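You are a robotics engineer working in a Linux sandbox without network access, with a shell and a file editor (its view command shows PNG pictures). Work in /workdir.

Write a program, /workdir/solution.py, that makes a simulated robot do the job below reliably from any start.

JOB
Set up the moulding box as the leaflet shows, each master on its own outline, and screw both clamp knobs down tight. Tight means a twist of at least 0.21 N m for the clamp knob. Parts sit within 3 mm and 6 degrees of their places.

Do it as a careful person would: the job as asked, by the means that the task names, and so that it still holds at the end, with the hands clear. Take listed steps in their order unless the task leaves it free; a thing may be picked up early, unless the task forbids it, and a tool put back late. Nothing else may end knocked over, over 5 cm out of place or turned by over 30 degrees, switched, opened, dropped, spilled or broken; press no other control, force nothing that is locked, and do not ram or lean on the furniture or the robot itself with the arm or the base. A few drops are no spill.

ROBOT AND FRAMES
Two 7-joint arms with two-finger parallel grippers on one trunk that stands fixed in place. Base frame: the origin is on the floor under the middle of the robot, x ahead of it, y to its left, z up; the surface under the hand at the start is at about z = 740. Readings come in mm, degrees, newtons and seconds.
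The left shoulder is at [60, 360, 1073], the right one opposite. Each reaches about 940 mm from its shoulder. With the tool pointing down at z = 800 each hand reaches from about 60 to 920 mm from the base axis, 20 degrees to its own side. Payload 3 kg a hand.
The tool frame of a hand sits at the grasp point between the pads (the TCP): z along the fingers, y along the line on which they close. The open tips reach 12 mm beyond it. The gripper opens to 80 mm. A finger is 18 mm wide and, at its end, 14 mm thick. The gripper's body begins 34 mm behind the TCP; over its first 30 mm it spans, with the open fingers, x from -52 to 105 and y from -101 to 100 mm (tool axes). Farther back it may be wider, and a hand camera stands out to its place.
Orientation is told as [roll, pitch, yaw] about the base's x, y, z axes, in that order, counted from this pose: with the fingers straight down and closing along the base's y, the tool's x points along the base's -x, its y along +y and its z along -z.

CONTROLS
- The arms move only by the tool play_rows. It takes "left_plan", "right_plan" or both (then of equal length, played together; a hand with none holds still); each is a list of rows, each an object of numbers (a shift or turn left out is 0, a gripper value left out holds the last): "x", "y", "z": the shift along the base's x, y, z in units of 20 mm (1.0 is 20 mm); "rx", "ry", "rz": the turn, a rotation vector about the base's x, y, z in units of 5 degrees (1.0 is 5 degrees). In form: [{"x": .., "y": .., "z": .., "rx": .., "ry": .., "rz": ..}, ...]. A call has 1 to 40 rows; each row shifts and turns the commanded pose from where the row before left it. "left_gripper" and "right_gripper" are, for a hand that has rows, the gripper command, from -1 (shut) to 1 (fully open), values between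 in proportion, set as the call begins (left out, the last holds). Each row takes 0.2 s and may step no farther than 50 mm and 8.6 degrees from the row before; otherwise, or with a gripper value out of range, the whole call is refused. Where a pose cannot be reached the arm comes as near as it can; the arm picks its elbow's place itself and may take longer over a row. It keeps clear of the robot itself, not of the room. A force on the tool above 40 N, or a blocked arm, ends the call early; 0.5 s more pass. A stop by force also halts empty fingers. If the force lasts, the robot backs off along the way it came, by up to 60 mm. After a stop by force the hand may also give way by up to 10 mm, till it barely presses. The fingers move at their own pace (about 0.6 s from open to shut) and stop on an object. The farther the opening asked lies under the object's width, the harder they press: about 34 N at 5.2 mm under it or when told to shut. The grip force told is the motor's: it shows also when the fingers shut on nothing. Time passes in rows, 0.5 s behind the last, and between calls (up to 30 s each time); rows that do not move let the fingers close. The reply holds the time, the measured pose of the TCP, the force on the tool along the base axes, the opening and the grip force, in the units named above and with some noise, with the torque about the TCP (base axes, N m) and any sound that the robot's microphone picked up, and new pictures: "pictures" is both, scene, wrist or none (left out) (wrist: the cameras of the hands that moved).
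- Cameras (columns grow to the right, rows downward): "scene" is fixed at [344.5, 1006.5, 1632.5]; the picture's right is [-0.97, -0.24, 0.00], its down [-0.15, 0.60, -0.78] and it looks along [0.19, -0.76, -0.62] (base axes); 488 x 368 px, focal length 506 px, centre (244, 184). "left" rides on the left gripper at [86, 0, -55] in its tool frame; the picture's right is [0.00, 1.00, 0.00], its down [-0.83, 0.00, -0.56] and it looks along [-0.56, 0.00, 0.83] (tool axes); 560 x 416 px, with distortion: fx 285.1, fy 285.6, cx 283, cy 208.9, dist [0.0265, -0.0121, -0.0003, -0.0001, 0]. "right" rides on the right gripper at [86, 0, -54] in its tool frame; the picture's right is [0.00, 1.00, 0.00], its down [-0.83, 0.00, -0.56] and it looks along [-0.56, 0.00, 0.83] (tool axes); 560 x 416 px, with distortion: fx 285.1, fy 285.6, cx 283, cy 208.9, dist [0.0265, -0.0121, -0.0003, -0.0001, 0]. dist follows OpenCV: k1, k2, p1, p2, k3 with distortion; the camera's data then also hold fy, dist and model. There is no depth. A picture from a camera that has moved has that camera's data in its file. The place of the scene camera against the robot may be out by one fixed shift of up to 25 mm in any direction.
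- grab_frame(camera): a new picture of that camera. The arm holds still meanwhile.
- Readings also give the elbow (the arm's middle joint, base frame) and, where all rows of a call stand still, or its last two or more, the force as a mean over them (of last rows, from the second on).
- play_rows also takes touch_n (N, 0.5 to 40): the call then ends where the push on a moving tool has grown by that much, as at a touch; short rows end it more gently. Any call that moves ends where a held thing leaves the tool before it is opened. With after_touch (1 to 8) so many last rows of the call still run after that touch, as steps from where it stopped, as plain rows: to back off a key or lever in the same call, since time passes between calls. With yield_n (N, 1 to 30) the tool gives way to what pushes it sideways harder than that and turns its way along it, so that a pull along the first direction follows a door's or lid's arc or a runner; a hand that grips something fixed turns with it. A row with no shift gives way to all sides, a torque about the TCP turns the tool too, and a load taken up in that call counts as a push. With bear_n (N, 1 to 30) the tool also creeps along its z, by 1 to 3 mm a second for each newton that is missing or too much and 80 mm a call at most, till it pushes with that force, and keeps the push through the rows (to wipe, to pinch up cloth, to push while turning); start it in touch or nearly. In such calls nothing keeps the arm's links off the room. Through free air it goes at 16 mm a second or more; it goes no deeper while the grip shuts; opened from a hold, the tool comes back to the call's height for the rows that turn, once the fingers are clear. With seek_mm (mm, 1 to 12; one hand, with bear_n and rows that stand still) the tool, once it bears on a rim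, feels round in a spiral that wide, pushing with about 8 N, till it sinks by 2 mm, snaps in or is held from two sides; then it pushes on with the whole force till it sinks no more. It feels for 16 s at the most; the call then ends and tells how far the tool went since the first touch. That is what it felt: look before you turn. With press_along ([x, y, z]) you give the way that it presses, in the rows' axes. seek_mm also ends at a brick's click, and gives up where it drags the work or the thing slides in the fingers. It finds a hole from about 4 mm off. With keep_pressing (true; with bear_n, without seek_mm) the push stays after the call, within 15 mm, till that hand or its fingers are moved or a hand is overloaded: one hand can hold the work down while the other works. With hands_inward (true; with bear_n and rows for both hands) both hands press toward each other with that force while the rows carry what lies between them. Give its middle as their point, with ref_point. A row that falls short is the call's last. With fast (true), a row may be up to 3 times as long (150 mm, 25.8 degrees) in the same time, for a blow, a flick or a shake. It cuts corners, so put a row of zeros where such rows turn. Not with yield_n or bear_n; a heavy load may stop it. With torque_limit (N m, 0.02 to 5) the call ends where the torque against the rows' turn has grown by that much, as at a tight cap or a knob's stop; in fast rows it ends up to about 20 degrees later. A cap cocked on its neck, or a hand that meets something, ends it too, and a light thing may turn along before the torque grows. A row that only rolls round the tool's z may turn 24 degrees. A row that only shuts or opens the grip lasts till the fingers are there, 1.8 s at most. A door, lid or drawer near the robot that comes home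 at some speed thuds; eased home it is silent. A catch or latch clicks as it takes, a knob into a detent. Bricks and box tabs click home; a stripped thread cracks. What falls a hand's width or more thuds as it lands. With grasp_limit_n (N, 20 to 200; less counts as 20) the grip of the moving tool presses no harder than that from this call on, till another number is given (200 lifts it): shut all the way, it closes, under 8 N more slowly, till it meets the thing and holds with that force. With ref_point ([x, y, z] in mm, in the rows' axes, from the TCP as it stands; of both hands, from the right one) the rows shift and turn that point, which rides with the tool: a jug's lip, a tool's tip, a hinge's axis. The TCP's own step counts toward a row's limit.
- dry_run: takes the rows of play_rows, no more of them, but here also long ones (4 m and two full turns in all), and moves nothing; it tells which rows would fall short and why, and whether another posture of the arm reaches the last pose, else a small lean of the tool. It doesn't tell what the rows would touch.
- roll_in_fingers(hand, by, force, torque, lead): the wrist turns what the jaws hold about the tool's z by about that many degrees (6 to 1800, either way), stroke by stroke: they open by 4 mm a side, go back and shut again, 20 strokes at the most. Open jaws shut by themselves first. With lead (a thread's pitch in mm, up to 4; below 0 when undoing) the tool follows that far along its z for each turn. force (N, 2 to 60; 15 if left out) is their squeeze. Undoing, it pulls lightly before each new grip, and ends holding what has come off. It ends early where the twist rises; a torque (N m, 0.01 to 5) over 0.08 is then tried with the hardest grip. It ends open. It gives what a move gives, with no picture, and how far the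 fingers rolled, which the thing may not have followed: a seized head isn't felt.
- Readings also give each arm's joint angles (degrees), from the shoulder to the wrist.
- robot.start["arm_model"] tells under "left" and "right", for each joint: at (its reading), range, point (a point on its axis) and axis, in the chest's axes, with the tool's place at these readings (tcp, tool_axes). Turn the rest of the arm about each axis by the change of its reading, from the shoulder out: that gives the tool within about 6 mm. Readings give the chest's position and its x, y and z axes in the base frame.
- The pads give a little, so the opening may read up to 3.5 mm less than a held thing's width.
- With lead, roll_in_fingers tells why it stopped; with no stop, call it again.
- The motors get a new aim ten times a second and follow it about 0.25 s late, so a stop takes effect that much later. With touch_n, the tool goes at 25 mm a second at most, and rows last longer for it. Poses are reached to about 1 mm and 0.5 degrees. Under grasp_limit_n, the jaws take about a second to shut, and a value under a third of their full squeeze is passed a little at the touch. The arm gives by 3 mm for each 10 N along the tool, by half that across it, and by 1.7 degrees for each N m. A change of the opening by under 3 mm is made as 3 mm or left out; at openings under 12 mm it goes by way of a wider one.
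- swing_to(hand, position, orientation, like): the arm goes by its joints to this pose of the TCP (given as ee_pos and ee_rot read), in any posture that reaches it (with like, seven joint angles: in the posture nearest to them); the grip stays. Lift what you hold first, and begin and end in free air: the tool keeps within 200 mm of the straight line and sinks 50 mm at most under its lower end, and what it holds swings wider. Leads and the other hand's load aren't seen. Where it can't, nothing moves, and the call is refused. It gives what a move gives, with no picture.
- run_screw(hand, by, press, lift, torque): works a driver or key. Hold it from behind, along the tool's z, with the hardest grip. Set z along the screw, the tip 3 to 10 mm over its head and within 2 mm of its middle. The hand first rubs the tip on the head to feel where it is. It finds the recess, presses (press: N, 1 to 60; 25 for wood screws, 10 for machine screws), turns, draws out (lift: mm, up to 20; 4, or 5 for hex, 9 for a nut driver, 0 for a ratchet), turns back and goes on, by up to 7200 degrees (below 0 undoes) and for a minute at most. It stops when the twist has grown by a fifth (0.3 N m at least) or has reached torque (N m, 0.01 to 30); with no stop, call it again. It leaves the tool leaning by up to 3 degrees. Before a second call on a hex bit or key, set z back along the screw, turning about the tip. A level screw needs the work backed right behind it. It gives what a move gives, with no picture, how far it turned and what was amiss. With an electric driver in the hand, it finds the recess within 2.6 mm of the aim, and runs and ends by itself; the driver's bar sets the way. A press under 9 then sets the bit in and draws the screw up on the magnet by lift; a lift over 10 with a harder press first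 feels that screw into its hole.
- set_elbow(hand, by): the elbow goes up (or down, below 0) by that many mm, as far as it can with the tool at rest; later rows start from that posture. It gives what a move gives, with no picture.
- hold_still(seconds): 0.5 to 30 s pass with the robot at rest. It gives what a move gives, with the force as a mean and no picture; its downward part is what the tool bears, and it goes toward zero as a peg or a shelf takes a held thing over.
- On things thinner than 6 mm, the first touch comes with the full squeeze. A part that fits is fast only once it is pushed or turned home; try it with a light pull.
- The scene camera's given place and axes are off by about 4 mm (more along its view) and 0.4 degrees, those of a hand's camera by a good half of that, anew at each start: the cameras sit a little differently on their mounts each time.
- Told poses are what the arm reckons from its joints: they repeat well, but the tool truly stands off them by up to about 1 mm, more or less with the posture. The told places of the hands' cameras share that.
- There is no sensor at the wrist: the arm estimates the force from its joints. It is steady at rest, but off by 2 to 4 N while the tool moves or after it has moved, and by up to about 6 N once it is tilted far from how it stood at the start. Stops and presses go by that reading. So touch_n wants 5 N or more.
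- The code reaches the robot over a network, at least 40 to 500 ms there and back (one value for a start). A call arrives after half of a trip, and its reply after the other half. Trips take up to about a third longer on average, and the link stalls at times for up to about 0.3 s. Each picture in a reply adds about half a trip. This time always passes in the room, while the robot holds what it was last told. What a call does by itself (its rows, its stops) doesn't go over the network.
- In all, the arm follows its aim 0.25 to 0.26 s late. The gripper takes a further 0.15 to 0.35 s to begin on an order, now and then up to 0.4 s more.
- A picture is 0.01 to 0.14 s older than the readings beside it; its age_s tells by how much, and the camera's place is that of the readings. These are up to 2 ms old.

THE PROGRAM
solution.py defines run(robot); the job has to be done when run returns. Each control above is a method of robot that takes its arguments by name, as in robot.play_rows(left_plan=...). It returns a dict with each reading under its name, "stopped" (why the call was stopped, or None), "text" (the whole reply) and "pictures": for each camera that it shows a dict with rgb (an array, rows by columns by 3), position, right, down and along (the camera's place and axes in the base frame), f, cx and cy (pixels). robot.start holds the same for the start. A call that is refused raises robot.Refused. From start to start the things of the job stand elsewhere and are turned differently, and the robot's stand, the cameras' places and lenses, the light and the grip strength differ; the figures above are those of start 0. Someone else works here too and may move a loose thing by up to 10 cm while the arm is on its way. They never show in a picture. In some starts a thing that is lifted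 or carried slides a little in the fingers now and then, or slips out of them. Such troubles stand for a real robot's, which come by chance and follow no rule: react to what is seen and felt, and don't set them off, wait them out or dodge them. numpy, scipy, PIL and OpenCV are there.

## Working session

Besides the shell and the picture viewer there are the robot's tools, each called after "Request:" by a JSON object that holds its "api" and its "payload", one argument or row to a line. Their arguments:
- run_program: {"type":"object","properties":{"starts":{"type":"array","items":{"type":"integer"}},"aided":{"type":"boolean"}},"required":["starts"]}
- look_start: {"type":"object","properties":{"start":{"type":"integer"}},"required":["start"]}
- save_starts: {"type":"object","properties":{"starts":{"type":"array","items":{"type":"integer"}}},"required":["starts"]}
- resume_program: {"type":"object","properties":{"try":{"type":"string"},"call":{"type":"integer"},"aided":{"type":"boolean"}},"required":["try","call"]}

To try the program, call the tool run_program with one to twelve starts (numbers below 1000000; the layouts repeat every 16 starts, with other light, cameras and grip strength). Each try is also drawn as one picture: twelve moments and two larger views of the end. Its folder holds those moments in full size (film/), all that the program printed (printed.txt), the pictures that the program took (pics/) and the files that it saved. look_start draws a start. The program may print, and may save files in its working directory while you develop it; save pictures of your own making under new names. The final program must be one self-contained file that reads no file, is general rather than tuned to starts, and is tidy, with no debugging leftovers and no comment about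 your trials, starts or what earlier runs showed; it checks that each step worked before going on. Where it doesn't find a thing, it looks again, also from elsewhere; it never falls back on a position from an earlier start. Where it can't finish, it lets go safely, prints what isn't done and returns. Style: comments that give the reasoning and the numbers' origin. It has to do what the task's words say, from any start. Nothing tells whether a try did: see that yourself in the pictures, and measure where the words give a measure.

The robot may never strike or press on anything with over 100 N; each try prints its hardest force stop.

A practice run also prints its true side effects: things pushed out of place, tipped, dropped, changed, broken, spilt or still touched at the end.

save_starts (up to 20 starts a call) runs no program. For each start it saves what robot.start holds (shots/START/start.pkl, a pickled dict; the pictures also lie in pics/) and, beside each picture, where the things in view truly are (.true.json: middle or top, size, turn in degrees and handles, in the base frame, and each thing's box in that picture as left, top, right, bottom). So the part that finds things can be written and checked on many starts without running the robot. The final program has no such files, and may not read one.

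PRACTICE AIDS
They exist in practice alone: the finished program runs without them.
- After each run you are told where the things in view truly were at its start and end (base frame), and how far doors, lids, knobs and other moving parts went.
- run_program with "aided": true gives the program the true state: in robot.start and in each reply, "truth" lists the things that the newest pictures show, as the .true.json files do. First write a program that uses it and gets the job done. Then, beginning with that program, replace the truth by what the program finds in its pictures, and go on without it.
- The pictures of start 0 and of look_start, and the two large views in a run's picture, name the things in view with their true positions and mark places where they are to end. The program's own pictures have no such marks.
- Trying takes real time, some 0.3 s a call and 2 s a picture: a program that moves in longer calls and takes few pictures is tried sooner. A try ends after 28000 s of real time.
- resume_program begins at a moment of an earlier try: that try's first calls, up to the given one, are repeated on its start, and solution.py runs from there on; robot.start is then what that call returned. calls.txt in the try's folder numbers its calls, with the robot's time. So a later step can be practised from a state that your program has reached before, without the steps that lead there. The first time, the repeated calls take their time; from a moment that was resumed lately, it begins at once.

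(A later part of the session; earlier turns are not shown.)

View /tmp/a.png

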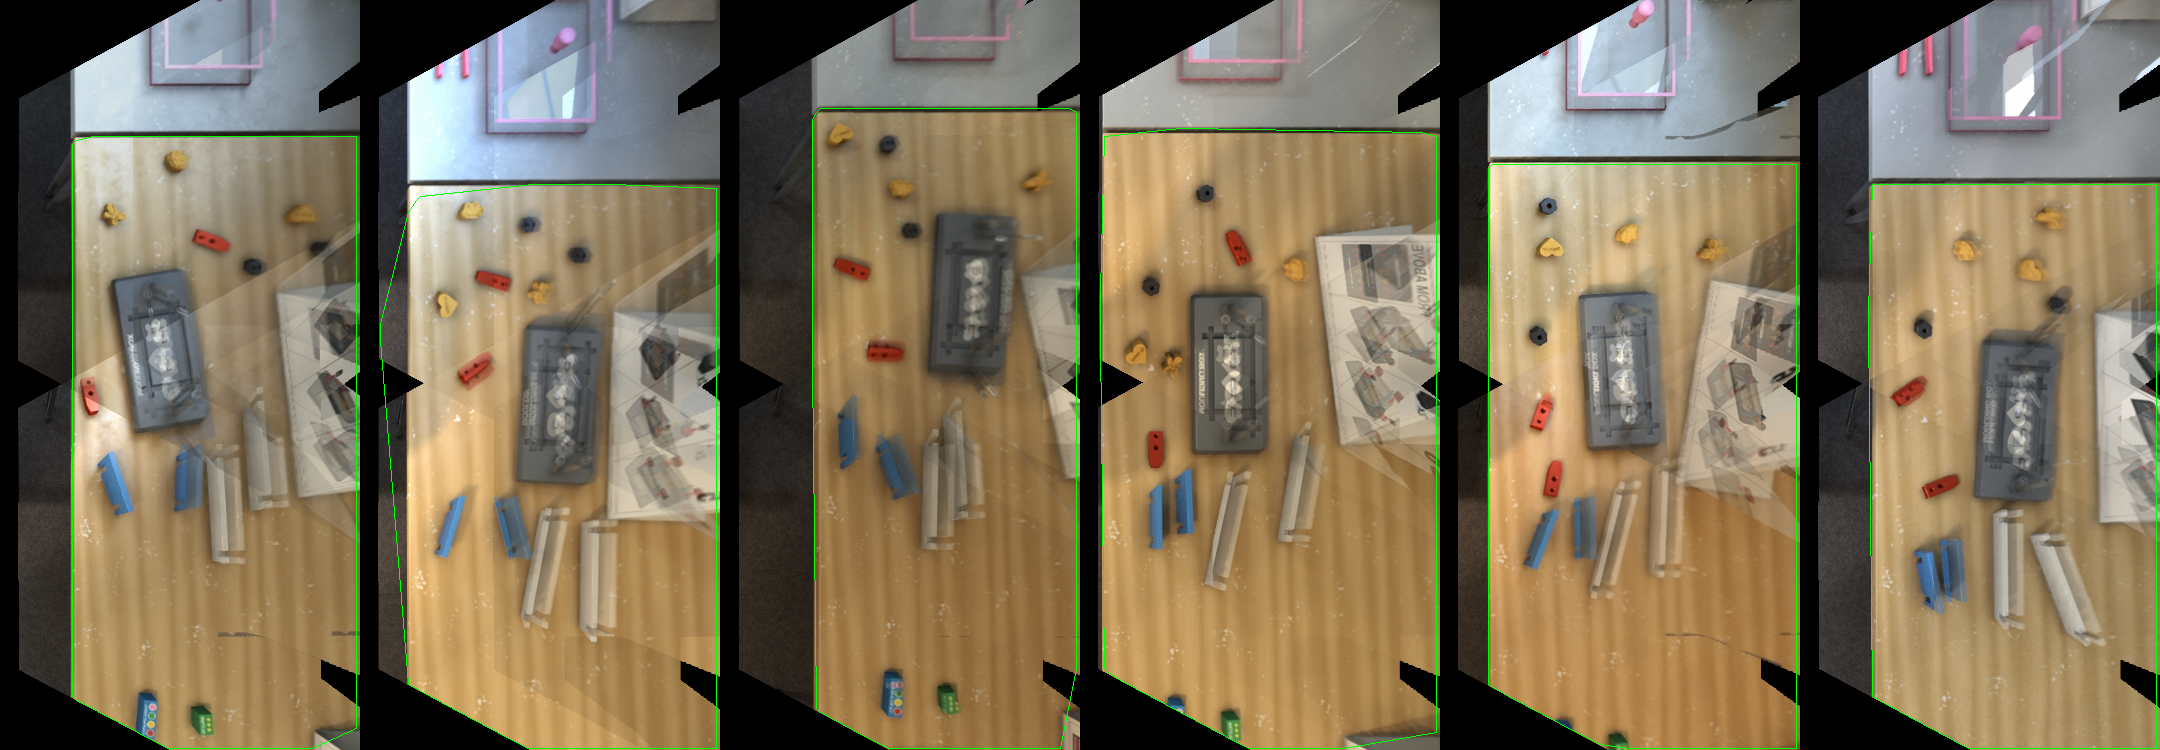

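```bash
cd /workdir && wc -l src/*.py && cat src/a_geometry.py src/b_kit.py
```

```text
  162 src/a_geometry.py
  154 src/b_kit.py
  485 src/c_vision.py
  172 src/d_arm.py
  313 src/e_planning.py
  238 src/f_scene.py
  267 src/g_job.py
    2 src/z_main.py
 1793 total
"""Set up the moulding box.

Lengths are in mm, angles in degrees, poses are 4 x 4 matrices.
"""
import copy
import itertools
from collections import namedtuple

import cv2
import numpy as np
from scipy.ndimage import gaussian_filter, maximum_filter
from scipy.spatial.transform import Rotation


class Trouble(Exception):
    """A step did not go as it should: look again and try again."""


# ---------------------------------------------------------------- geometry

TABLE = 740.0  # height of the table top, as the task gives it


def shift(x=0.0, y=0.0, z=0.0):
    pose = np.eye(4)
    pose[:3, 3] = x, y, z
    return pose


def spin(vector):
    """The turn by a rotation vector in degrees."""
    pose = np.eye(4)
    pose[:3, :3] = cv2.Rodrigues(np.radians(np.asarray(vector, float)))[0]
    return pose


def turn(x=0.0, y=0.0, z=0.0):
    """The turn about the fixed x, y and z axes, in that order."""
    return spin((0, 0, z)) @ spin((0, y, 0)) @ spin((x, 0, 0))


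def nudge(six):
    """A small motion from three shifts and a rotation vector."""
    return shift(*six[:3]) @ spin(six[3:])


def turn_between(a, b):
    """The rotation vector, in base axes, that takes pose a to pose b."""
    return np.degrees(Rotation.from_matrix(b[:3, :3] @ a[:3, :3].T).as_rotvec())


def invert(pose):
    return np.linalg.inv(pose)


def moved(pose, points):
    return np.asarray(points, float) @ pose[:3, :3].T + pose[:3, 3]


def upended(up):
    """The least turn after which this direction of a thing points up."""
    pose = np.eye(4)
    pose[:3, :3] = Rotation.align_vectors([(0, 0, 1)], [up])[0].as_matrix()
    return pose


def about(point, motion):
    """The motion, with its turn taken about this point."""
    return shift(*point) @ motion @ shift(*-np.asarray(point))


def apart(a, b):
    """The distance and the angle between two poses."""
    return length(a[:3, 3] - b[:3, 3]), length(turn_between(a, b))


def tilt(pose):
    return np.degrees(np.arccos(np.clip(pose[2, 2], -1, 1)))


def heading(pose):
    return np.degrees(np.arctan2(pose[1, 0], pose[0, 0]))


def wrap(angle, period=360.0):
    return (angle + period / 2) % period - period / 2


def length(vector):
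    return float(np.linalg.norm(vector))


def unit(vector):
    return vector / (length(vector) + 1e-9)


def ramp(value, low, high):
    """0 at low, 1 at high, linear in between."""
    return np.clip((value - low) / (high - low), 0, 1)


def rectangle(x0, x1, y0, y1):
    return np.array([[x0, y0], [x1, y0], [x1, y1], [x0, y1]], float)


def circle(radius, x=0.0, lobes=0.0, corners=16):
    """A round outline about (x, 0), with six lobes of the given height."""
    angle = np.linspace(0, 2 * np.pi, corners, endpoint=False)
    radius = radius + lobes * np.cos(6 * angle)
    return np.c_[x + radius * np.cos(angle), radius * np.sin(angle)]


def inset(outline, by):
    """The anticlockwise outline drawn inward by so much."""
    side = np.roll(outline, -1, 0) - outline
    side /= np.linalg.norm(side, axis=1)[:, None]
    after = side[:, ::-1] * (-1, 1)
    before = np.roll(after, 1, 0)
    return outline + by * (after + before) / (1 + (after * before).sum(1))[:, None]


def loft(outline, *levels, pose=np.eye(4)):
    """A solid as a stack of rings: the outline at each (height, inset)."""
    rings = [np.c_[inset(outline, by), np.full(len(outline), z)] for z, by in levels]
    return moved(pose, rings)


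def prism(outline, bottom, top):
    return loft(outline, (bottom, 0), (top, 0))


def along_lines(starts, ends, spacing):
    """Evenly spread points on line segments, and the step vector at each."""
    points, steps = [], []
    for start, end in zip(starts, ends):
        count = max(1, round(length(end - start) / spacing))
        step = (end - start) / count
        points.append(start + np.outer(np.arange(count) + 0.5, step))
        steps.append(np.tile(step, (count, 1)))
    return np.vstack(points), np.vstack(steps)


def edge_points(solids, spacing):
    """Points and steps along all edges of some solids."""
    starts, ends = [], []
    for rings in solids:
        starts += [rings.reshape(-1, 3), rings[:-1].reshape(-1, 3)]
        ends += [np.roll(rings, -1, 1).reshape(-1, 3), rings[1:].reshape(-1, 3)]
    return along_lines(np.vstack(starts), np.vstack(ends), spacing)


def skin_points(rings, spacing=6.0):
    """Points all over a solid, too close together for a finger to pass between."""
    points = [edge_points([rings], spacing / 2)[0]]
    for ring in (rings[0], rings[-1]):
        middle = ring.mean(0)
        axes = np.linalg.svd(ring - middle)[2][:2]
        flat = ((ring - middle) @ axes.T).astype(np.float32)
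        grid = itertools.product(*map(np.arange, flat.min(0), flat.max(0), (spacing,) * 2))
        points += [middle + np.array(spot) @ axes for spot in grid
                   if cv2.pointPolygonTest(flat, tuple(map(float, spot)), False) > 0]
    return np.vstack(points)
# ---------------------------------------------------------------- the kit
# All sizes were measured in rectified close-up pictures of the kit. Each
# shape stands upright in its own frame, with the origin under its middle.


def traced(text):
    return np.array([pair.split(",") for pair in text.split()], float)


# The outlines painted on the board, each about its key. A master is 0.2 mm
# smaller all round than its outline.
OUTLINES = {
    "frog": traced("""
        22.2,0.1 21.2,3.0 15.2,8.5 12.3,14.4 10.4,16.5 8.5,17.3 6.0,17.6 3.2,16.5 0.3,14.7
        -2.2,14.6 -6.4,16.8 -9.1,17.0 -11.3,16.3 -12.8,14.9 -13.6,13.3 -14.7,8.6 -16.2,6.7
        -19.8,3.8 -21.0,2.5 -22.2,-0.3 -22.3,-3.7 -20.6,-7.7 -18.6,-10.0 -16.1,-12.0
        -13.0,-13.5 -8.3,-14.9 -3.0,-15.5 0.3,-15.5 6.3,-14.9 12.4,-13.2 17.6,-10.6
        19.9,-8.5 21.7,-5.7 22.4,-2.8"""),
    "heart": traced("""
        17.3,14.4 12.7,15.3 8.5,15.0 5.0,13.7 1.5,11.0 -0.3,10.6 -5.3,13.6 -7.8,14.2
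        -11.2,14.5 -14.8,13.8 -16.9,12.9 -19.3,11.2 -20.7,9.9 -22.4,6.3 -22.8,3.5
        -21.8,-0.7 -19.0,-4.9 -13.2,-10.6 -1.4,-20.2 0.1,-20.8 1.9,-20.2 14.0,-9.8
        17.5,-6.0 20.1,-2.2 22.0,3.5 21.7,8.8 20.0,11.9"""),
    "butterfly": traced("""
        -20.5,11.3 -21.6,8.9 -21.8,6.9 -20.4,2.9 -18.0,-0.1 -12.0,-3.0 -11.8,-4.3
        -15.4,-6.9 -16.7,-9.4 -16.8,-12.4 -15.5,-14.7 -13.0,-16.4 -10.5,-16.9 -7.9,-16.2
        -5.7,-15.0 -3.1,-12.6 -0.9,-11.7 2.2,-11.9 6.9,-14.4 10.1,-15.3 12.6,-14.9
        14.4,-13.9 16.2,-11.5 16.4,-9.0 15.4,-6.9 12.0,-5.0 12.0,-3.8 16.8,-2.2 19.0,-0.4
        21.6,3.1 22.7,6.8 22.2,9.0 21.0,11.0 19.3,12.4 16.8,13.3 13.8,13.2 8.1,11.5
        4.4,12.8 1.8,9.8 0.1,9.1 -1.9,9.5 -4.1,12.9 -8.0,11.8 -12.2,13.5 -14.8,14.1
        -17.8,13.5"""),
}
KEY_X = {"frog": -54.0, "heart": 0.0, "butterfly": 54.0}
BOARD_TOP, GROOVE_FLOOR = 19.0, 14.0
LONG_GROOVE_Y, END_GROOVE_X, GROOVE_HALF = 39.0, 88.5, 5.8
WALL_HEIGHT = 44.0
STUD_X, STUD_TOP = 118.0, 84.0
HEEL_X, HEEL_TOP = 140.0, 58.0  # the post under a strap's heel, level with the walls
STRAP_HOLE_X, STRAP_HEIGHT = 2.0, 10.0  # its hole for the stud; its nose points to -x
KNOB_TIGHT = HEEL_TOP + STRAP_HEIGHT  # the height of a knob that is screwed down,
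KNOB_LOOSE = KNOB_TIGHT + 7.5  # and of one that rests on the start of the thread


class Shape:
    """The model of one kind of thing.

    symmetry: the turn about z after which it is the same again.
    marks: (rings, the colour within or None) for outlines on its top.
    underside: points within and around a mark that only its underside has.
    """

    def __init__(self, name, colour, solids, symmetry=360, marks=(), underside=(), spacing=0.8):
        self.name, self.colour, self.solids = name, colour, solids
        self.symmetry, self.underside = symmetry, underside
        self.twins = [turn(z=yaw) for yaw in range(0, 360, symmetry)]
        self.corners = np.vstack([rings.reshape(-1, 3) for rings in solids])
        self.bounds = np.stack([self.corners.min(0), self.corners.max(0)], 1)
        self.middle = self.bounds.mean(1)
        self.radius = np.linalg.norm(self.corners - self.middle, axis=1).max()
        self.edges = edge_points(solids, spacing)
        self.skin = np.vstack([skin_points(rings) for rings in solids])
        self.boxes = np.array([np.c_[rings.min((0, 1)), rings.max((0, 1))] for rings in solids])
        self.marks = [(*along_lines(np.vstack(rings), np.vstack(
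            [np.roll(ring, -1, 0) for ring in rings]), spacing), within) for rings, within in marks]


def master(name, *levels):
    """A master, with the dark 17 x 9 pocket for its key underneath."""
    pocket = [(x, y, 0) for x in (-6, -3, 0, 3, 6) for y in (-2.5, 0, 2.5)]
    rim = [(x, y, 0) for x in (-8, -4, 0, 4, 8) for y in (-7, 7)]
    return Shape(name + " master", "ochre", [loft(inset(OUTLINES[name], 0.2), *levels)],
                 underside=(np.array(pocket), np.array(rim)))


def wall(name, colour, half, notch_x, notch_up):
    """A wall 10 thick with two half-lap notches, 11.6 wide, eased at the mouth."""
    profile = [(-half, 0), (half, 0), (half, WALL_HEIGHT)]
    for x in (notch_x, -notch_x):
        profile += [(x + 7.3, WALL_HEIGHT), (x + 5.8, WALL_HEIGHT - 2), (x + 5.8, 21.5),
                    (x - 5.8, 21.5), (x - 5.8, WALL_HEIGHT - 2), (x - 7.3, WALL_HEIGHT)]
    profile = np.array(profile + [(-half, WALL_HEIGHT)], float)
    stand = turn(x=90) if notch_up else shift(z=WALL_HEIGHT) @ turn(x=-90)
    solid = loft(profile, (-5, 0.5), (-4.5, 0), (4.5, 0), (5, 0.5), pose=stand)
    return Shape(name, colour, [solid], 180)


def knob():
    """A black grip with six lobes on a brass hub."""
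    grip = loft(circle(15, lobes=1, corners=48), (5, 0), (16, 0), (17, 1))
    hub, rim = prism(circle(6.5), 0, 5)[0], prism(circle(12), 0, 5)[1]
    return Shape("clamp knob", "black", [grip, prism(circle(9), 0, 5)], 60, underside=(hub, rim))


def board():
    """The plate with its rounded corners, its white outlines and the rims of its grooves."""
    def mirrored(quarter):
        return np.vstack([quarter, quarter[::-1] * (-1, 1), -quarter, quarter[::-1] * (1, -1)])

    def on_top(outline):
        return prism(outline, 0, BOARD_TOP)[1]

    plate = mirrored(circle(6, corners=16)[:5] + (154, 64))
    x0, x1 = END_GROOVE_X - GROOVE_HALF, END_GROOVE_X + GROOVE_HALF
    y0, y1 = LONG_GROOVE_Y - GROOVE_HALF, LONG_GROOVE_Y + GROOVE_HALF
    rims = [rectangle(-x0, x0, -y0, y0), mirrored(np.array(
        [(x1, y0), (106, y0), (106, y1), (x1, y1), (x1, 56), (x0, 56), (x0, y1)]))]
    paint = [OUTLINES[name] + (x, 0) for name, x in KEY_X.items()]
    return Shape("board", "slate", [loft(plate, (0, 0), (BOARD_TOP - 1, 0), (BOARD_TOP, 1))],
                 marks=[(list(map(on_top, paint)), "paint"), (list(map(on_top, rims)), None)],
                 spacing=1.5)


FROG = master("frog", (0, 0), (15, 0), (16.5, 1))
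HEART = master("heart", (0, 0), (16.5, 0), (17.5, 0.8))
BUTTERFLY = master("butterfly", (0, 0), (14, 0), (16, 1.4))
MASTERS = (FROG, HEART, BUTTERFLY)
LONG_WALL = wall("long wall", "white", 105, END_GROOVE_X, True)
END_WALL = wall("end wall", "blue", 55, LONG_GROOVE_Y, False)
WALLS = (LONG_WALL, END_WALL)
STRAP = Shape("clamp strap", "red", [loft(
    traced("34,-13 34,13 -18,13 -34,8 -34,-8 -18,-13"),
    (0, 0.6), (0.6, 0), (STRAP_HEIGHT - 0.6, 0), (STRAP_HEIGHT, 0.6))])
KNOB = knob()
BOARD = board()
POSTS = Shape("posts", None, [
    prism(circle(radius, side * x), BOARD_TOP, top) for side in (-1, 1)
    for radius, x, top in ((4, STUD_X, STUD_TOP), (8, HEEL_X, HEEL_TOP),
                           (3, HEEL_X, HEEL_TOP + 9))], spacing=4)
# An A3 sheet that leans back by 27 degrees; the origin is on its lower edge.
LEAFLET = Shape("leaflet", "paper", [loft(
    rectangle(-210, 210, 0, 297), (-2, 0), (0, 0), pose=turn(x=63))], spacing=3)


class Thing:
    """A shape at a pose."""

    def __init__(self, shape, pose):
        self.shape, self.pose = shape, pose

    @property
    def middle(self):
        return moved(self.pose, self.shape.middle)

    @property
    def corners(self):
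        return moved(self.pose, self.shape.corners)

    @property
    def solids(self):
        return [moved(self.pose, rings) for rings in self.shape.solids]

    def carried(self, pose):
        """The same thing, given that its own pose is told in this frame."""
        return Thing(self.shape, pose @ self.pose)
```

```bash
cd /workdir && cat src/c_vision.py
```

```text
# ---------------------------------------------------------------- seeing

# sharp: the share of the outline in view at which the picture has an edge.
# score: the same, counted only as far as the colours are right too.
Fit = namedtuple("Fit", "pose sharp score")
# How far a fit may shift a pose along x, y and z and turn it about them.
ON_A_FLAT = (20, 20, 0.01, 0.01, 0.01, 20)
ANY_WAY = (8, 8, 8, 12, 12, 12)


def finger_solids(opening):
    """The two fingers in the tool frame, a little larger than they are."""
    side = traced("0,-7.5 10,-24 10,-34 27,-34 27,-24 15,-7 15,12.5 0,12.5")
    return [np.array([np.c_[np.full(len(side), x), sign * (side[:, 0] + opening / 2),
                            side[:, 1]] for x in (-10.5, 10.5)]) for sign in (-1, 1)]


def sample(image, pixels):
    pixels = pixels.astype(np.float32)
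    return cv2.remap(image, pixels[..., 0], pixels[..., 1], cv2.INTER_LINEAR)


def fill_solids(mask, projected, scale=1, corner=0):
    """Draw the silhouettes of solids, given as rings of pixels, into a mask."""
    for rings in projected:
        rings = np.clip((rings - corner) * scale * 16, -1e6, 1e6).round().astype(np.int32)
        for ring in rings:
            cv2.fillPoly(mask, [ring], 1, shift=4)
        beside = np.roll(rings, -1, 1)
        sides = np.stack([rings[:-1], beside[:-1], beside[1:], rings[1:]], 2)
        for side in sides.reshape(-1, 4, 2):
            cv2.fillConvexPoly(mask, side, 1, shift=4)
    return mask


def colour_maps(image, table):
    """For each colour of the kit: how much each pixel is like it, from 0 to 1.

    Logarithms of colour ratios do not change with the shade, and taking them
    against the table's wood removes the cast of the light and of the camera.
    """
    log = np.log(cv2.GaussianBlur(image, (0, 0), 0.6) + 4)
    red, yellow, light = log[..., 0] - log[..., 1], log[..., 1] - log[..., 2], log.mean(2)
    wood = table & (red > 0.02) & (yellow > 0.08)
    if wood.mean() > 0.005:
        red, yellow, light = (v - np.median(v[wood]) for v in (red, yellow, light))
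    else:  # no table in view: take the wood as it mostly looks
        red, yellow, light = red - 0.17, yellow - 0.33, light - 4.85
    # Wood, greys and ochre all lie on the line red = 0.45 * yellow.
    scarlet = ramp(red - 0.45 * yellow, 0.1, 0.45)
    blue = ramp(-red - yellow, 0.8, 1.1)
    ochre = ramp(yellow, 0.06, 0.28) * (1 - scarlet)
    pale = ramp(-yellow, 0.06, 0.3) * (1 - scarlet)
    grey = pale * (1 - blue)
    return {"red": scarlet, "blue": blue, "ochre": ochre, "paper": pale,
            "white": grey * ramp(light, -0.65, 0.1),
            "black": pale * ramp(-light, 0.05, 0.7),
            "slate": np.maximum(pale, np.maximum(ochre, scarlet)),
            "paint": ramp(light, -0.6, 0.7),
            "wood": ramp(red + yellow, -0.42, -0.28) * ramp(light, -1.0, -0.6)}


class View:
    """One picture of a hand's camera, freed of distortion. things: what is known to be there."""

    def __init__(self, picture, camera, tool, opening, things):
        self.camera, self.tool = camera, tool
        self.focal = np.array([picture["f"], picture.get("fy", picture["f"])])
        self.centre = np.array([picture["cx"], picture["cy"]])
        matrix = np.diag([*self.focal, 1.0])
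        matrix[:2, 2] = self.centre
        self.size = picture["rgb"].shape[:2]
        maps = cv2.initUndistortRectifyMap(
            matrix, np.array(picture.get("dist", np.zeros(5)), float), None, matrix,
            self.size[::-1], cv2.CV_32FC1)
        self.image = np.clip(cv2.remap(picture["rgb"].astype(np.float32), *maps,
                                       cv2.INTER_CUBIC, borderMode=cv2.BORDER_REPLICATE), 0, 255)
        border = np.ones(self.size, np.uint8)
        border[2:-2, 2:-2] = 0
        self.blind = cv2.remap(border, *maps, cv2.INTER_NEAREST, borderValue=1)
        self.blind |= self.mask([moved(tool, rings) for rings in finger_solids(opening)], 3)
        # The table's top reaches at least this far, and is bare where nothing is known to stand.
        rows, columns = np.indices(self.size)
        rays = np.dstack([(np.dstack([columns, rows]) - self.centre) / self.focal,
                          np.ones(self.size)]) @ camera[:3, :3].T
        x, y, _ = (camera[:3, 3] + rays * (camera[2, 3] - TABLE)
                   / np.maximum(-rays[..., 2:], 1e-3)).transpose(2, 0, 1)
        table = (x > 400) & (x < 950) & (y > -450) & (y < 600) & (self.clear_of(things) > 0)
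        self.colours = colour_maps(self.image, table)

    def seen_from(self, camera):
        """The same picture, with its camera taken to be elsewhere."""
        view = copy.copy(self)
        view.camera = camera
        return view

    def pixels(self, points, camera=None):
        seen = moved(invert(self.camera if camera is None else camera), points)
        return seen[..., :2] / np.maximum(seen[..., 2:], 5) * self.focal + self.centre

    def mask(self, solids, margin=0):
        mask = fill_solids(np.zeros(self.size, np.uint8), map(self.pixels, solids))
        return cv2.dilate(mask, np.ones((2 * margin + 1,) * 2, np.uint8))

    def clear_of(self, things, above=0.0):
        """1 where the picture shows neither the fingers nor what these things have above a height.

        The camera looks down, so only what is higher than a thing can hide it.
        """
        solids = [np.maximum(rings, (-np.inf, -np.inf, above)) for thing in things
                  for rings in thing.solids if rings[..., 2].max() > above]
        return (1 - (self.blind | self.mask(solids, 2))).astype(np.float32)


def contour(view, shape, pose):
    """The shape's edge points that lie on its silhouette, and their outward normals."""
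    points, steps = shape.edges
    at = view.pixels(moved(pose, points))
    along = view.pixels(moved(pose, points + steps)) - at
    size = np.linalg.norm(along, axis=1) + 1e-9
    normal = along[:, ::-1] * (1, -1) / size[:, None]
    within = (at > 2).all(1) & (at < np.array(view.size[::-1]) - 3).all(1)
    if not within.any():
        return points[:0], normal[:0], size[:0]
    # Drawn four times finer, the silhouette tells an outer edge from one just inside it.
    corner = at[within].min(0) - 2
    width, height = ((at[within].max(0) + 2 - corner) * 4).astype(int) + 1
    mask = fill_solids(np.zeros((height, width), np.uint8),
                       [view.pixels(moved(pose, rings)) for rings in shape.solids], 4, corner)
    probes = (at[within] - corner + 0.4 * np.array([normal[within], -normal[within]])) * 4
    ahead, behind = mask[probes[..., 1].round().astype(int), probes[..., 0].round().astype(int)]
    sign = np.zeros(len(points))
    sign[within] = behind.astype(float) - ahead
    return points[sign != 0], (normal * sign[:, None])[sign != 0], size[sign != 0]


def mark_contour(view, points, steps, pose):
    """The same for outlines that are drawn on a shape."""
    along = view.pixels(moved(pose, points + steps)) - view.pixels(moved(pose, points))
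    size = np.linalg.norm(along, axis=1) + 1e-9
    return points, along[:, ::-1] * (-1, 1) / size[:, None], size


def hidden(view, points, things):
    """Which points lie behind one of these things, each taken as boxes 1 mm larger."""
    covered = np.zeros(len(points), bool)
    for thing in things:
        inward = invert(thing.pose)
        eye = moved(inward, view.camera[:3, 3])
        rays = moved(inward, points) - eye + 1e-9
        before = 1 - 3 / np.linalg.norm(rays, axis=1)  # what a point just touches hides nothing
        for box in thing.shape.boxes:
            crossings = (box + (-1, 1) - eye[:, None]) / rays[..., None]
            enter, leave = crossings.min(2).max(1), crossings.max(2).min(1)
            covered |= (enter < leave) & (leave > 0) & (enter < before)
    return covered


# For each point of a contour: the match in the picture, the pixels that the point stands
# for, how much of an edge is there, how far the colours agree, and the colour within.
Matches = namedtuple("Matches", "points normals targets sizes steps contrasts insides")


def match_edges(view, thing, among, reach):
    """Look across each visible edge of the model for the edge in the picture.

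    The sharpest step within reach pixels wins, counted the more as the
    shape's own colour lies inside of it and another colour outside.
    """
    shape, pose = thing.shape, thing.pose
    groups = [(*contour(view, shape, pose), shape.colour)]
    groups += [(*mark_contour(view, points, steps, pose), colour)
               for points, steps, colour in shape.marks]
    offsets = np.arange(-reach - 2, reach + 2.01, 0.5)
    clear = (1 - view.blind).astype(np.float32)
    found = [Matches(np.zeros((0, 3)), np.zeros((0, 2)), *np.zeros((5, 0)))]
    for points, normals, sizes, colour in groups:
        if len(points) == 0:
            continue
        at = view.pixels(moved(pose, points))
        lines = at[:, None] + offsets[:, None] * normals[:, None]
        free, rgb = sample(clear, lines), sample(view.image, lines)
        step = np.linalg.norm(rgb[:, 6:-2] - rgb[:, 2:-6], axis=2)
        if colour:
            like = sample(view.colours[colour], lines)
            inside, contrast = like[:, :-8], np.clip(like[:, :-8] - like[:, 8:], 0, 1)
        else:
            inside, contrast = np.ones(step.shape), np.full(step.shape, 0.15)
        merit = step * (0.08 + contrast) * free[:, :-8] * free[:, 8:]
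        merit *= np.exp(-0.5 * (offsets[4:-4] / reach) ** 2)
        rows, best = np.arange(len(at)), np.clip(merit.argmax(1), 1, step.shape[1] - 2)
        # The colour only picks the edge. Its place is the peak of the plain step.
        best += np.argmax([step[rows, best + i] for i in (-1, 0, 1)], 0) - 1
        best = np.clip(best, 1, step.shape[1] - 2)
        before, peak, after = (step[rows, best + i] for i in (-1, 0, 1))
        fraction = (before - after) / (2 * np.minimum(before - 2 * peak + after, -1e-3))
        offset = offsets[4:-4][best] + 0.5 * np.clip(fraction, -1, 1)
        middle = len(offsets) // 2
        keep = free[:, middle - 4:middle + 5].min(1) > 0.99
        keep[keep] = ~hidden(view, moved(pose, points[keep]), among)
        found.append(Matches(*(values[keep] for values in (
            points, normals, (at * normals).sum(1) + offset, sizes, ramp(peak, 4, 20),
            ramp(contrast[rows, best], -0.15, 0.35), inside[rows, best]))))
    return Matches(*map(np.concatenate, zip(*found)))


def match_model(view, model, pose, among, reach):
    """The same for several things that are fixed to each other, in their common frame."""
    things = [part.carried(pose) for part in model]
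    found = []
    for part, thing in zip(model, things):
        others = [other for other in things if other is not thing] + among
        matches = match_edges(view, thing, others, reach)
        found.append(matches._replace(points=moved(part.pose, matches.points)))
    return Matches(*map(np.concatenate, zip(*found)))


def misses(view, matches, pose, camera=None):
    """How many pixels each model edge lies off its match."""
    pixels = view.pixels(moved(pose, matches.points), camera)
    return (pixels * matches.normals).sum(1) - matches.targets


def align(views, model, among, arrange, spreads, reaches):
    """Robust least squares on the edges, for unknowns with the given prior spreads.

    arrange(unknowns, view) gives the model's pose and the camera's.
    """
    spreads = np.array(spreads, float)
    unknowns = np.zeros(len(spreads))
    for reach in reaches:
        matched = []
        for view in views:
            pose, camera = arrange(unknowns, view)
            matched.append((view, match_model(view.seen_from(camera), model, pose, among, reach)))

        def errors(values):
            return np.concatenate([misses(view, matches, *arrange(values, view))
                                   for view, matches in matched])

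        # Edge errors are about half a pixel, and alike over some 12 pixels of contour.
        trust = np.concatenate([m.sizes * m.steps * m.contrasts for _, m in matched]) / 12 / 0.25
        first = errors(unknowns)
        slopes = np.array([errors(unknowns + 0.01 * one) - first
                           for one in np.eye(len(spreads))]).T / 0.01
        step = np.zeros(len(spreads))
        for scale in (1.0, 0.6, 0.4, 0.3):
            weight = trust / (1 + ((first + slopes @ step) / (scale * reach)) ** 2) ** 2
            step = -np.linalg.solve(
                slopes.T @ (slopes * weight[:, None]) + np.diag(spreads ** -2),
                slopes.T @ (weight * first) + unknowns / spreads ** 2)
        unknowns = unknowns + step
    return unknowns


def judge(views, model, pose, among):
    """How well the pictures bear out a model's pose."""
    sharp = agreed = inside = 0.0
    shown = 20.0  # a scrap of contour proves little
    for view in views:
        matches = match_model(view, model, pose, among, 3)
        hits = matches.sizes * matches.steps * ramp(np.abs(misses(view, matches, pose)), 2.2, 0.8)
        sharp += hits.sum()
        agreed += hits @ matches.contrasts
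        inside += matches.sizes @ matches.insides
        shown += matches.sizes.sum()
    return Fit(pose, float(sharp / shown), float(agreed / shown * ramp(inside / shown, 0.15, 0.55)))


def fit(views, thing, among, spreads=ON_A_FLAT, axes=np.eye(4), reaches=(6, 4, 3, 2, 2), riders=()):
    """Refine a thing's pose. The spreads say how far it may shift and turn in the given axes.

    among: what may hide it. riders: what is fixed to it, in its own frame.
    """
    model = [Thing(thing.shape, np.eye(4)), *riders]
    pivot = axes.copy()
    pivot[:3, 3] = thing.middle
    rest = invert(pivot) @ thing.pose
    unknowns = align(views, model, among,
                     lambda six, view: (pivot @ nudge(six) @ rest, view.camera), spreads, reaches)
    return judge(views, model, pivot @ nudge(unknowns) @ rest, among)


def best_of(fits, by="score"):
    return max(fits, key=lambda found: getattr(found, by), default=Fit(None, 0.0, 0.0))


def right_side_up(views, thing):
    """From 1 down to 0.3, as the faces in view lack the underside's mark or have it wrongly."""
    shape, pose = thing.shape, thing.pose
    agreed, weight = 0.02, 0.02
    for view in views if shape.underside else ():
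        facing = unit(view.camera[:3, 3] - thing.middle) @ pose[:3, 2]
        spots = [view.pixels(moved(pose, points * (1, 1, 0) + (0, 0, shape.bounds[2, 1])
                                   if facing > 0 else points)) for points in shape.underside]
        within, around = (np.log(np.median(sample(view.image, at[None])[0], 0) + 8) for at in spots)
        marked = ramp(np.abs(within - around)[:2].max(), 0.15, 0.35)
        shown = ramp(abs(facing), 0.25, 0.6) * sample(view.clear_of([]), np.vstack(spots)[None]).min()
        agreed += shown * (1 - marked if facing > 0 else marked)
        weight += shown
    return 0.3 + 0.7 * agreed / weight


def grid_within(outline, cell):
    """The x and y of a grid over a convex outline, and 1 where it is within."""
    corner = outline.min(0)
    x, y = np.meshgrid(*map(np.arange, corner, outline.max(0), (cell, cell)))
    within = cv2.fillConvexPoly(np.zeros(x.shape, np.float32),
                                ((outline - corner) / cell).round().astype(np.int32), 1)
    return x, y, within


def find_table(views):
    """The outline of the table, as far as the arms get: the largest patch of wood at its height."""
    x, y, _ = grid_within(rectangle(300, 1020, -700, 800), 8)
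    total, weight = np.zeros((2, *x.shape), np.float32)
    for view in views:
        at = view.pixels(np.dstack([x, y, np.full(x.shape, TABLE)]))
        shown = sample(view.clear_of([]), at)
        total += shown * sample(view.colours["wood"], at)
        weight += shown
    wood = cv2.morphologyEx((total > 0.6 * np.maximum(weight, 0.5)).astype(np.uint8),
                            cv2.MORPH_OPEN, np.ones((3, 3), np.uint8))
    count, labels = cv2.connectedComponents(wood, connectivity=4)
    if count < 2:
        raise Trouble("the table is not to be seen")
    top = labels == np.bincount(labels[labels > 0]).argmax()
    return cv2.convexHull(np.c_[x[top], y[top]].astype(np.float32))[:, 0]


def footprint_peaks(views, clears, shape, region, cell, count):
    """Rough poses for a shape that stands upright on the table, at so many places.

    Only over its footprint has a thing its colour both when the picture is
    laid on the plane of its foot and when it is laid on that of its top. That
    map is correlated with the footprint, turned step by step.
    """
    solids = shape.solids
    bottom, top = TABLE + solids[0][..., 2].min(), TABLE + solids[0][..., 2].max()
    x, y, within = grid_within(region, cell)
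    total, weight = np.zeros((2, *x.shape), np.float32)
    for view, clear in zip(views, clears):
        levels = [view.pixels(np.dstack([x, y, np.full(x.shape, z)]))
                  for z in (bottom + 1, (bottom + top) / 2, top - 1)]
        shown = np.min([sample(clear, at) for at in levels], 0)
        total += shown * np.min([sample(view.colours[shape.colour], at) for at in levels], 0)
        weight += shown
    evidence = within * total / np.maximum(weight, 0.5)
    half = int((shape.radius + 10) / cell) + 1
    steps = int(shape.symmetry / min(10, 280 / shape.radius))  # the ends move by 5 mm a step
    yaws = np.linspace(0, shape.symmetry, steps, endpoint=False)
    rim = cv2.getStructuringElement(cv2.MORPH_ELLIPSE, (2 * int(6 / cell) + 1,) * 2)
    scores = []
    for yaw in yaws:
        flat = [moved(turn(z=yaw), rings)[..., :2] / cell for rings in solids]
        foot = fill_solids(np.zeros((2 * half + 1,) * 2, np.uint8), flat, corner=-half)
        around = cv2.dilate(foot, rim) - foot
        kernel = (foot / foot.sum() - around / around.sum()).astype(np.float32)
        scores.append(cv2.filter2D(evidence, -1, kernel, borderType=cv2.BORDER_CONSTANT))
    scores = np.array(scores)
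    best = scores.max(0)
    places = np.argwhere((best == maximum_filter(best, 2 * int(12 / cell) + 1)) & (best > 0.15))
    poses, near = [], int(4 / cell) + 1
    for i, j in places[np.argsort(-best[tuple(places.T)])[:count]]:
        i, j = max(i - near, 0), max(j - near, 0)
        patch = scores[:, i:i + 2 * near + 1, j:j + 2 * near + 1]
        by_yaw = patch.max((1, 2))
        peaks = np.flatnonzero((by_yaw == maximum_filter(by_yaw, 3, mode="wrap"))
                               & (by_yaw > 0.7 * by_yaw.max()))
        for k in peaks[np.argsort(-by_yaw[peaks])[:4]]:
            at = tuple(np.add((i, j), np.unravel_index(patch[k].argmax(), patch[k].shape)))
            poses.append(shift(x[at], y[at], TABLE) @ turn(z=yaws[k]))
    return poses


def best_views(views, thing, among, count=3):
    """The few views that show a thing largest and most from above."""
    def worth(view):
        points = thing.corners
        ray = view.camera[:3, 3] - thing.middle
        shown = sample(view.clear_of([]), view.pixels(points)[None])[0] * ~hidden(view, points, among)
        return shown.mean() ** 2 * ray[2] ** 2 / length(ray) ** 3

    worths = np.array(list(map(worth, views)))
    return [views[i] for i in np.argsort(-worths)[:count] if worths[i] >= 0.4 * worths.max()]


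def colour_spots(views, clears, shape, region, count):
    """Points, best first, that have the shape's colour from whichever side they are seen."""
    cell = 4.0
    x, y, within = grid_within(region, cell)
    heights = TABLE + np.arange(5, 90, 8.0)
    grid = np.array([np.dstack([x, y, np.full(x.shape, z)]) for z in heights])
    total, weight = np.zeros((2, *grid.shape[:3]), np.float32)
    for view, clear in zip(views, clears):
        at = view.pixels(grid).reshape(-1, grid.shape[2], 2)
        shown = sample(clear, at).reshape(total.shape)
        total += shown * sample(view.colours[shape.colour], at).reshape(total.shape)
        weight += shown
    # What one view alone shows counts less, and things rather lie low than high.
    evidence = (total / (weight + 0.5)) ** 3 * np.linspace(1, 0.6, len(heights))[:, None, None]
    blur = min(shape.radius / 2, 25) / cell
    evidence = gaussian_filter(evidence * within, (0.7, blur, blur), mode="nearest")
    best = evidence.max(0)
    places = np.argwhere((best == maximum_filter(best, int(shape.radius * 2 / cell)))
                         & (best > 0.01))
    return [grid[evidence[:, i, j].argmax(), i, j]
            for i, j in places[np.argsort(-best[tuple(places.T)])[:count]]]


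def any_pose(views, clears, shape, spot, among):
    """The pose of a part that lies at this spot in whichever way.

    A random search finds poses whose silhouettes cover much of the part's
    colour and little else. The edges then decide between those and their
    half turns, which have much the same silhouettes.
    """
    rng = np.random.default_rng(0)
    hull = shape.corners - shape.middle
    gains = [cv2.resize((2 * view.colours[shape.colour] - 0.9) * clear, None, fx=0.5, fy=0.5,
                        interpolation=cv2.INTER_AREA)
             * length(view.camera[:3, 3] - spot) ** 2 for view, clear in zip(views, clears)]

    def rate(middles, turns):
        points = hull @ turns.as_matrix().transpose(0, 2, 1)
        middles[:, 2] = np.maximum(middles[:, 2], TABLE - points[..., 2].min(1))
        scores = np.zeros(len(middles))
        for view, gain in zip(views, gains):
            at = np.clip(view.pixels(points + middles[:, None]) / 2 - 0.25, -999, 999)
            for i, outline in enumerate((at * 16).astype(np.int32)):
                mask = cv2.fillConvexPoly(np.zeros(gain.shape, np.uint8),
                                          cv2.convexHull(outline), 1, shift=4)
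                scores[i] += cv2.mean(gain, mask)[0] * cv2.countNonZero(mask)
        return scores

    turns = Rotation.from_quat(rng.normal(size=(800, 4)))
    middles = spot + rng.normal(0, shape.radius / 8, (800, 3))
    climbed = []
    for first in np.argsort(-rate(middles, turns))[:12]:
        middle, rotation = middles[first], turns[first]
        for scale in np.geomspace(1, 0.06, 14):
            steps = scale * rng.normal(size=(20, 6)) * (rng.random((20, 6)) < 0.5)
            steps[0] = 0
            tried = middle + steps[:, :3] * (5 + shape.radius / 8)
            spun = rotation * Rotation.from_rotvec(steps[:, 3:] * 15 / np.sqrt((hull ** 2).max(0)))
            scores = rate(tried, spun)
            middle, rotation = tried[scores.argmax()], spun[scores.argmax()]
        climbed.append((scores.max(), shift(*middle) @ spin(rotation.as_rotvec(degrees=True))))
    starts = []
    for _, pose in sorted(climbed, key=lambda entry: -entry[0]):
        for half_turn in (np.eye(4), turn(x=180), turn(y=180), turn(z=180)):
            start = pose @ half_turn @ shift(*-shape.middle)
            if not any(np.less(apart(start @ twin, other), (8, 12)).all()
                       for other in starts for twin in shape.twins):
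                starts.append(start)
    fits = [fit(views, Thing(shape, start), among, ANY_WAY, reaches=(8, 5, 3))
            for start in starts[:20]]
    best = max(fits, key=lambda found: found.score * right_side_up(views, Thing(shape, found.pose)))
    return fit(views, Thing(shape, best.pose), among, ANY_WAY)


def find_leaflet(views):
    """The pose of the leaflet: paper above its lower edge and wood before it."""
    across = np.linspace(-200, 200, 9)
    on_sheet = moved(turn(x=63), [(x, up, 0) for x in across for up in (6, 25, 90)])
    on_wood = [(x, y, 0) for x in across for y in (-7, -18)]
    on_wood += [(side * x, y, 0) for side in (-1, 1) for x in (220, 240) for y in (-7, 0, 5)]
    x, y = np.meshgrid(np.arange(700, 1100, 5.0), np.arange(-400, 500, 10.0))
    feet = np.c_[x.ravel(), y.ravel(), np.full(x.size, TABLE)]
    clears = [view.clear_of([]) for view in views]
    best = (-np.inf, None)
    for yaw in range(-120, -59, 3):  # it faces the robot
        paper = []
        for points in (on_sheet, on_wood):
            total, weight = np.zeros((2, len(feet), len(points)), np.float32)
            for view, clear in zip(views, clears):
                at = view.pixels(feet[:, None] + moved(turn(z=yaw), points))
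                shown = sample(clear, at)
                total += shown * sample(view.colours["paper"], at)
                weight += shown
            paper.append(((total + 0.05) / (weight + 0.1)).mean(1))
        score = paper[0] - paper[1]
        if score.max() > best[0]:
            best = (score.max(), shift(*feet[score.argmax()]) @ turn(z=yaw))
    return fit(views, Thing(LEAFLET, best[1]), [], reaches=(10, 6, 4, 3)).pose
```

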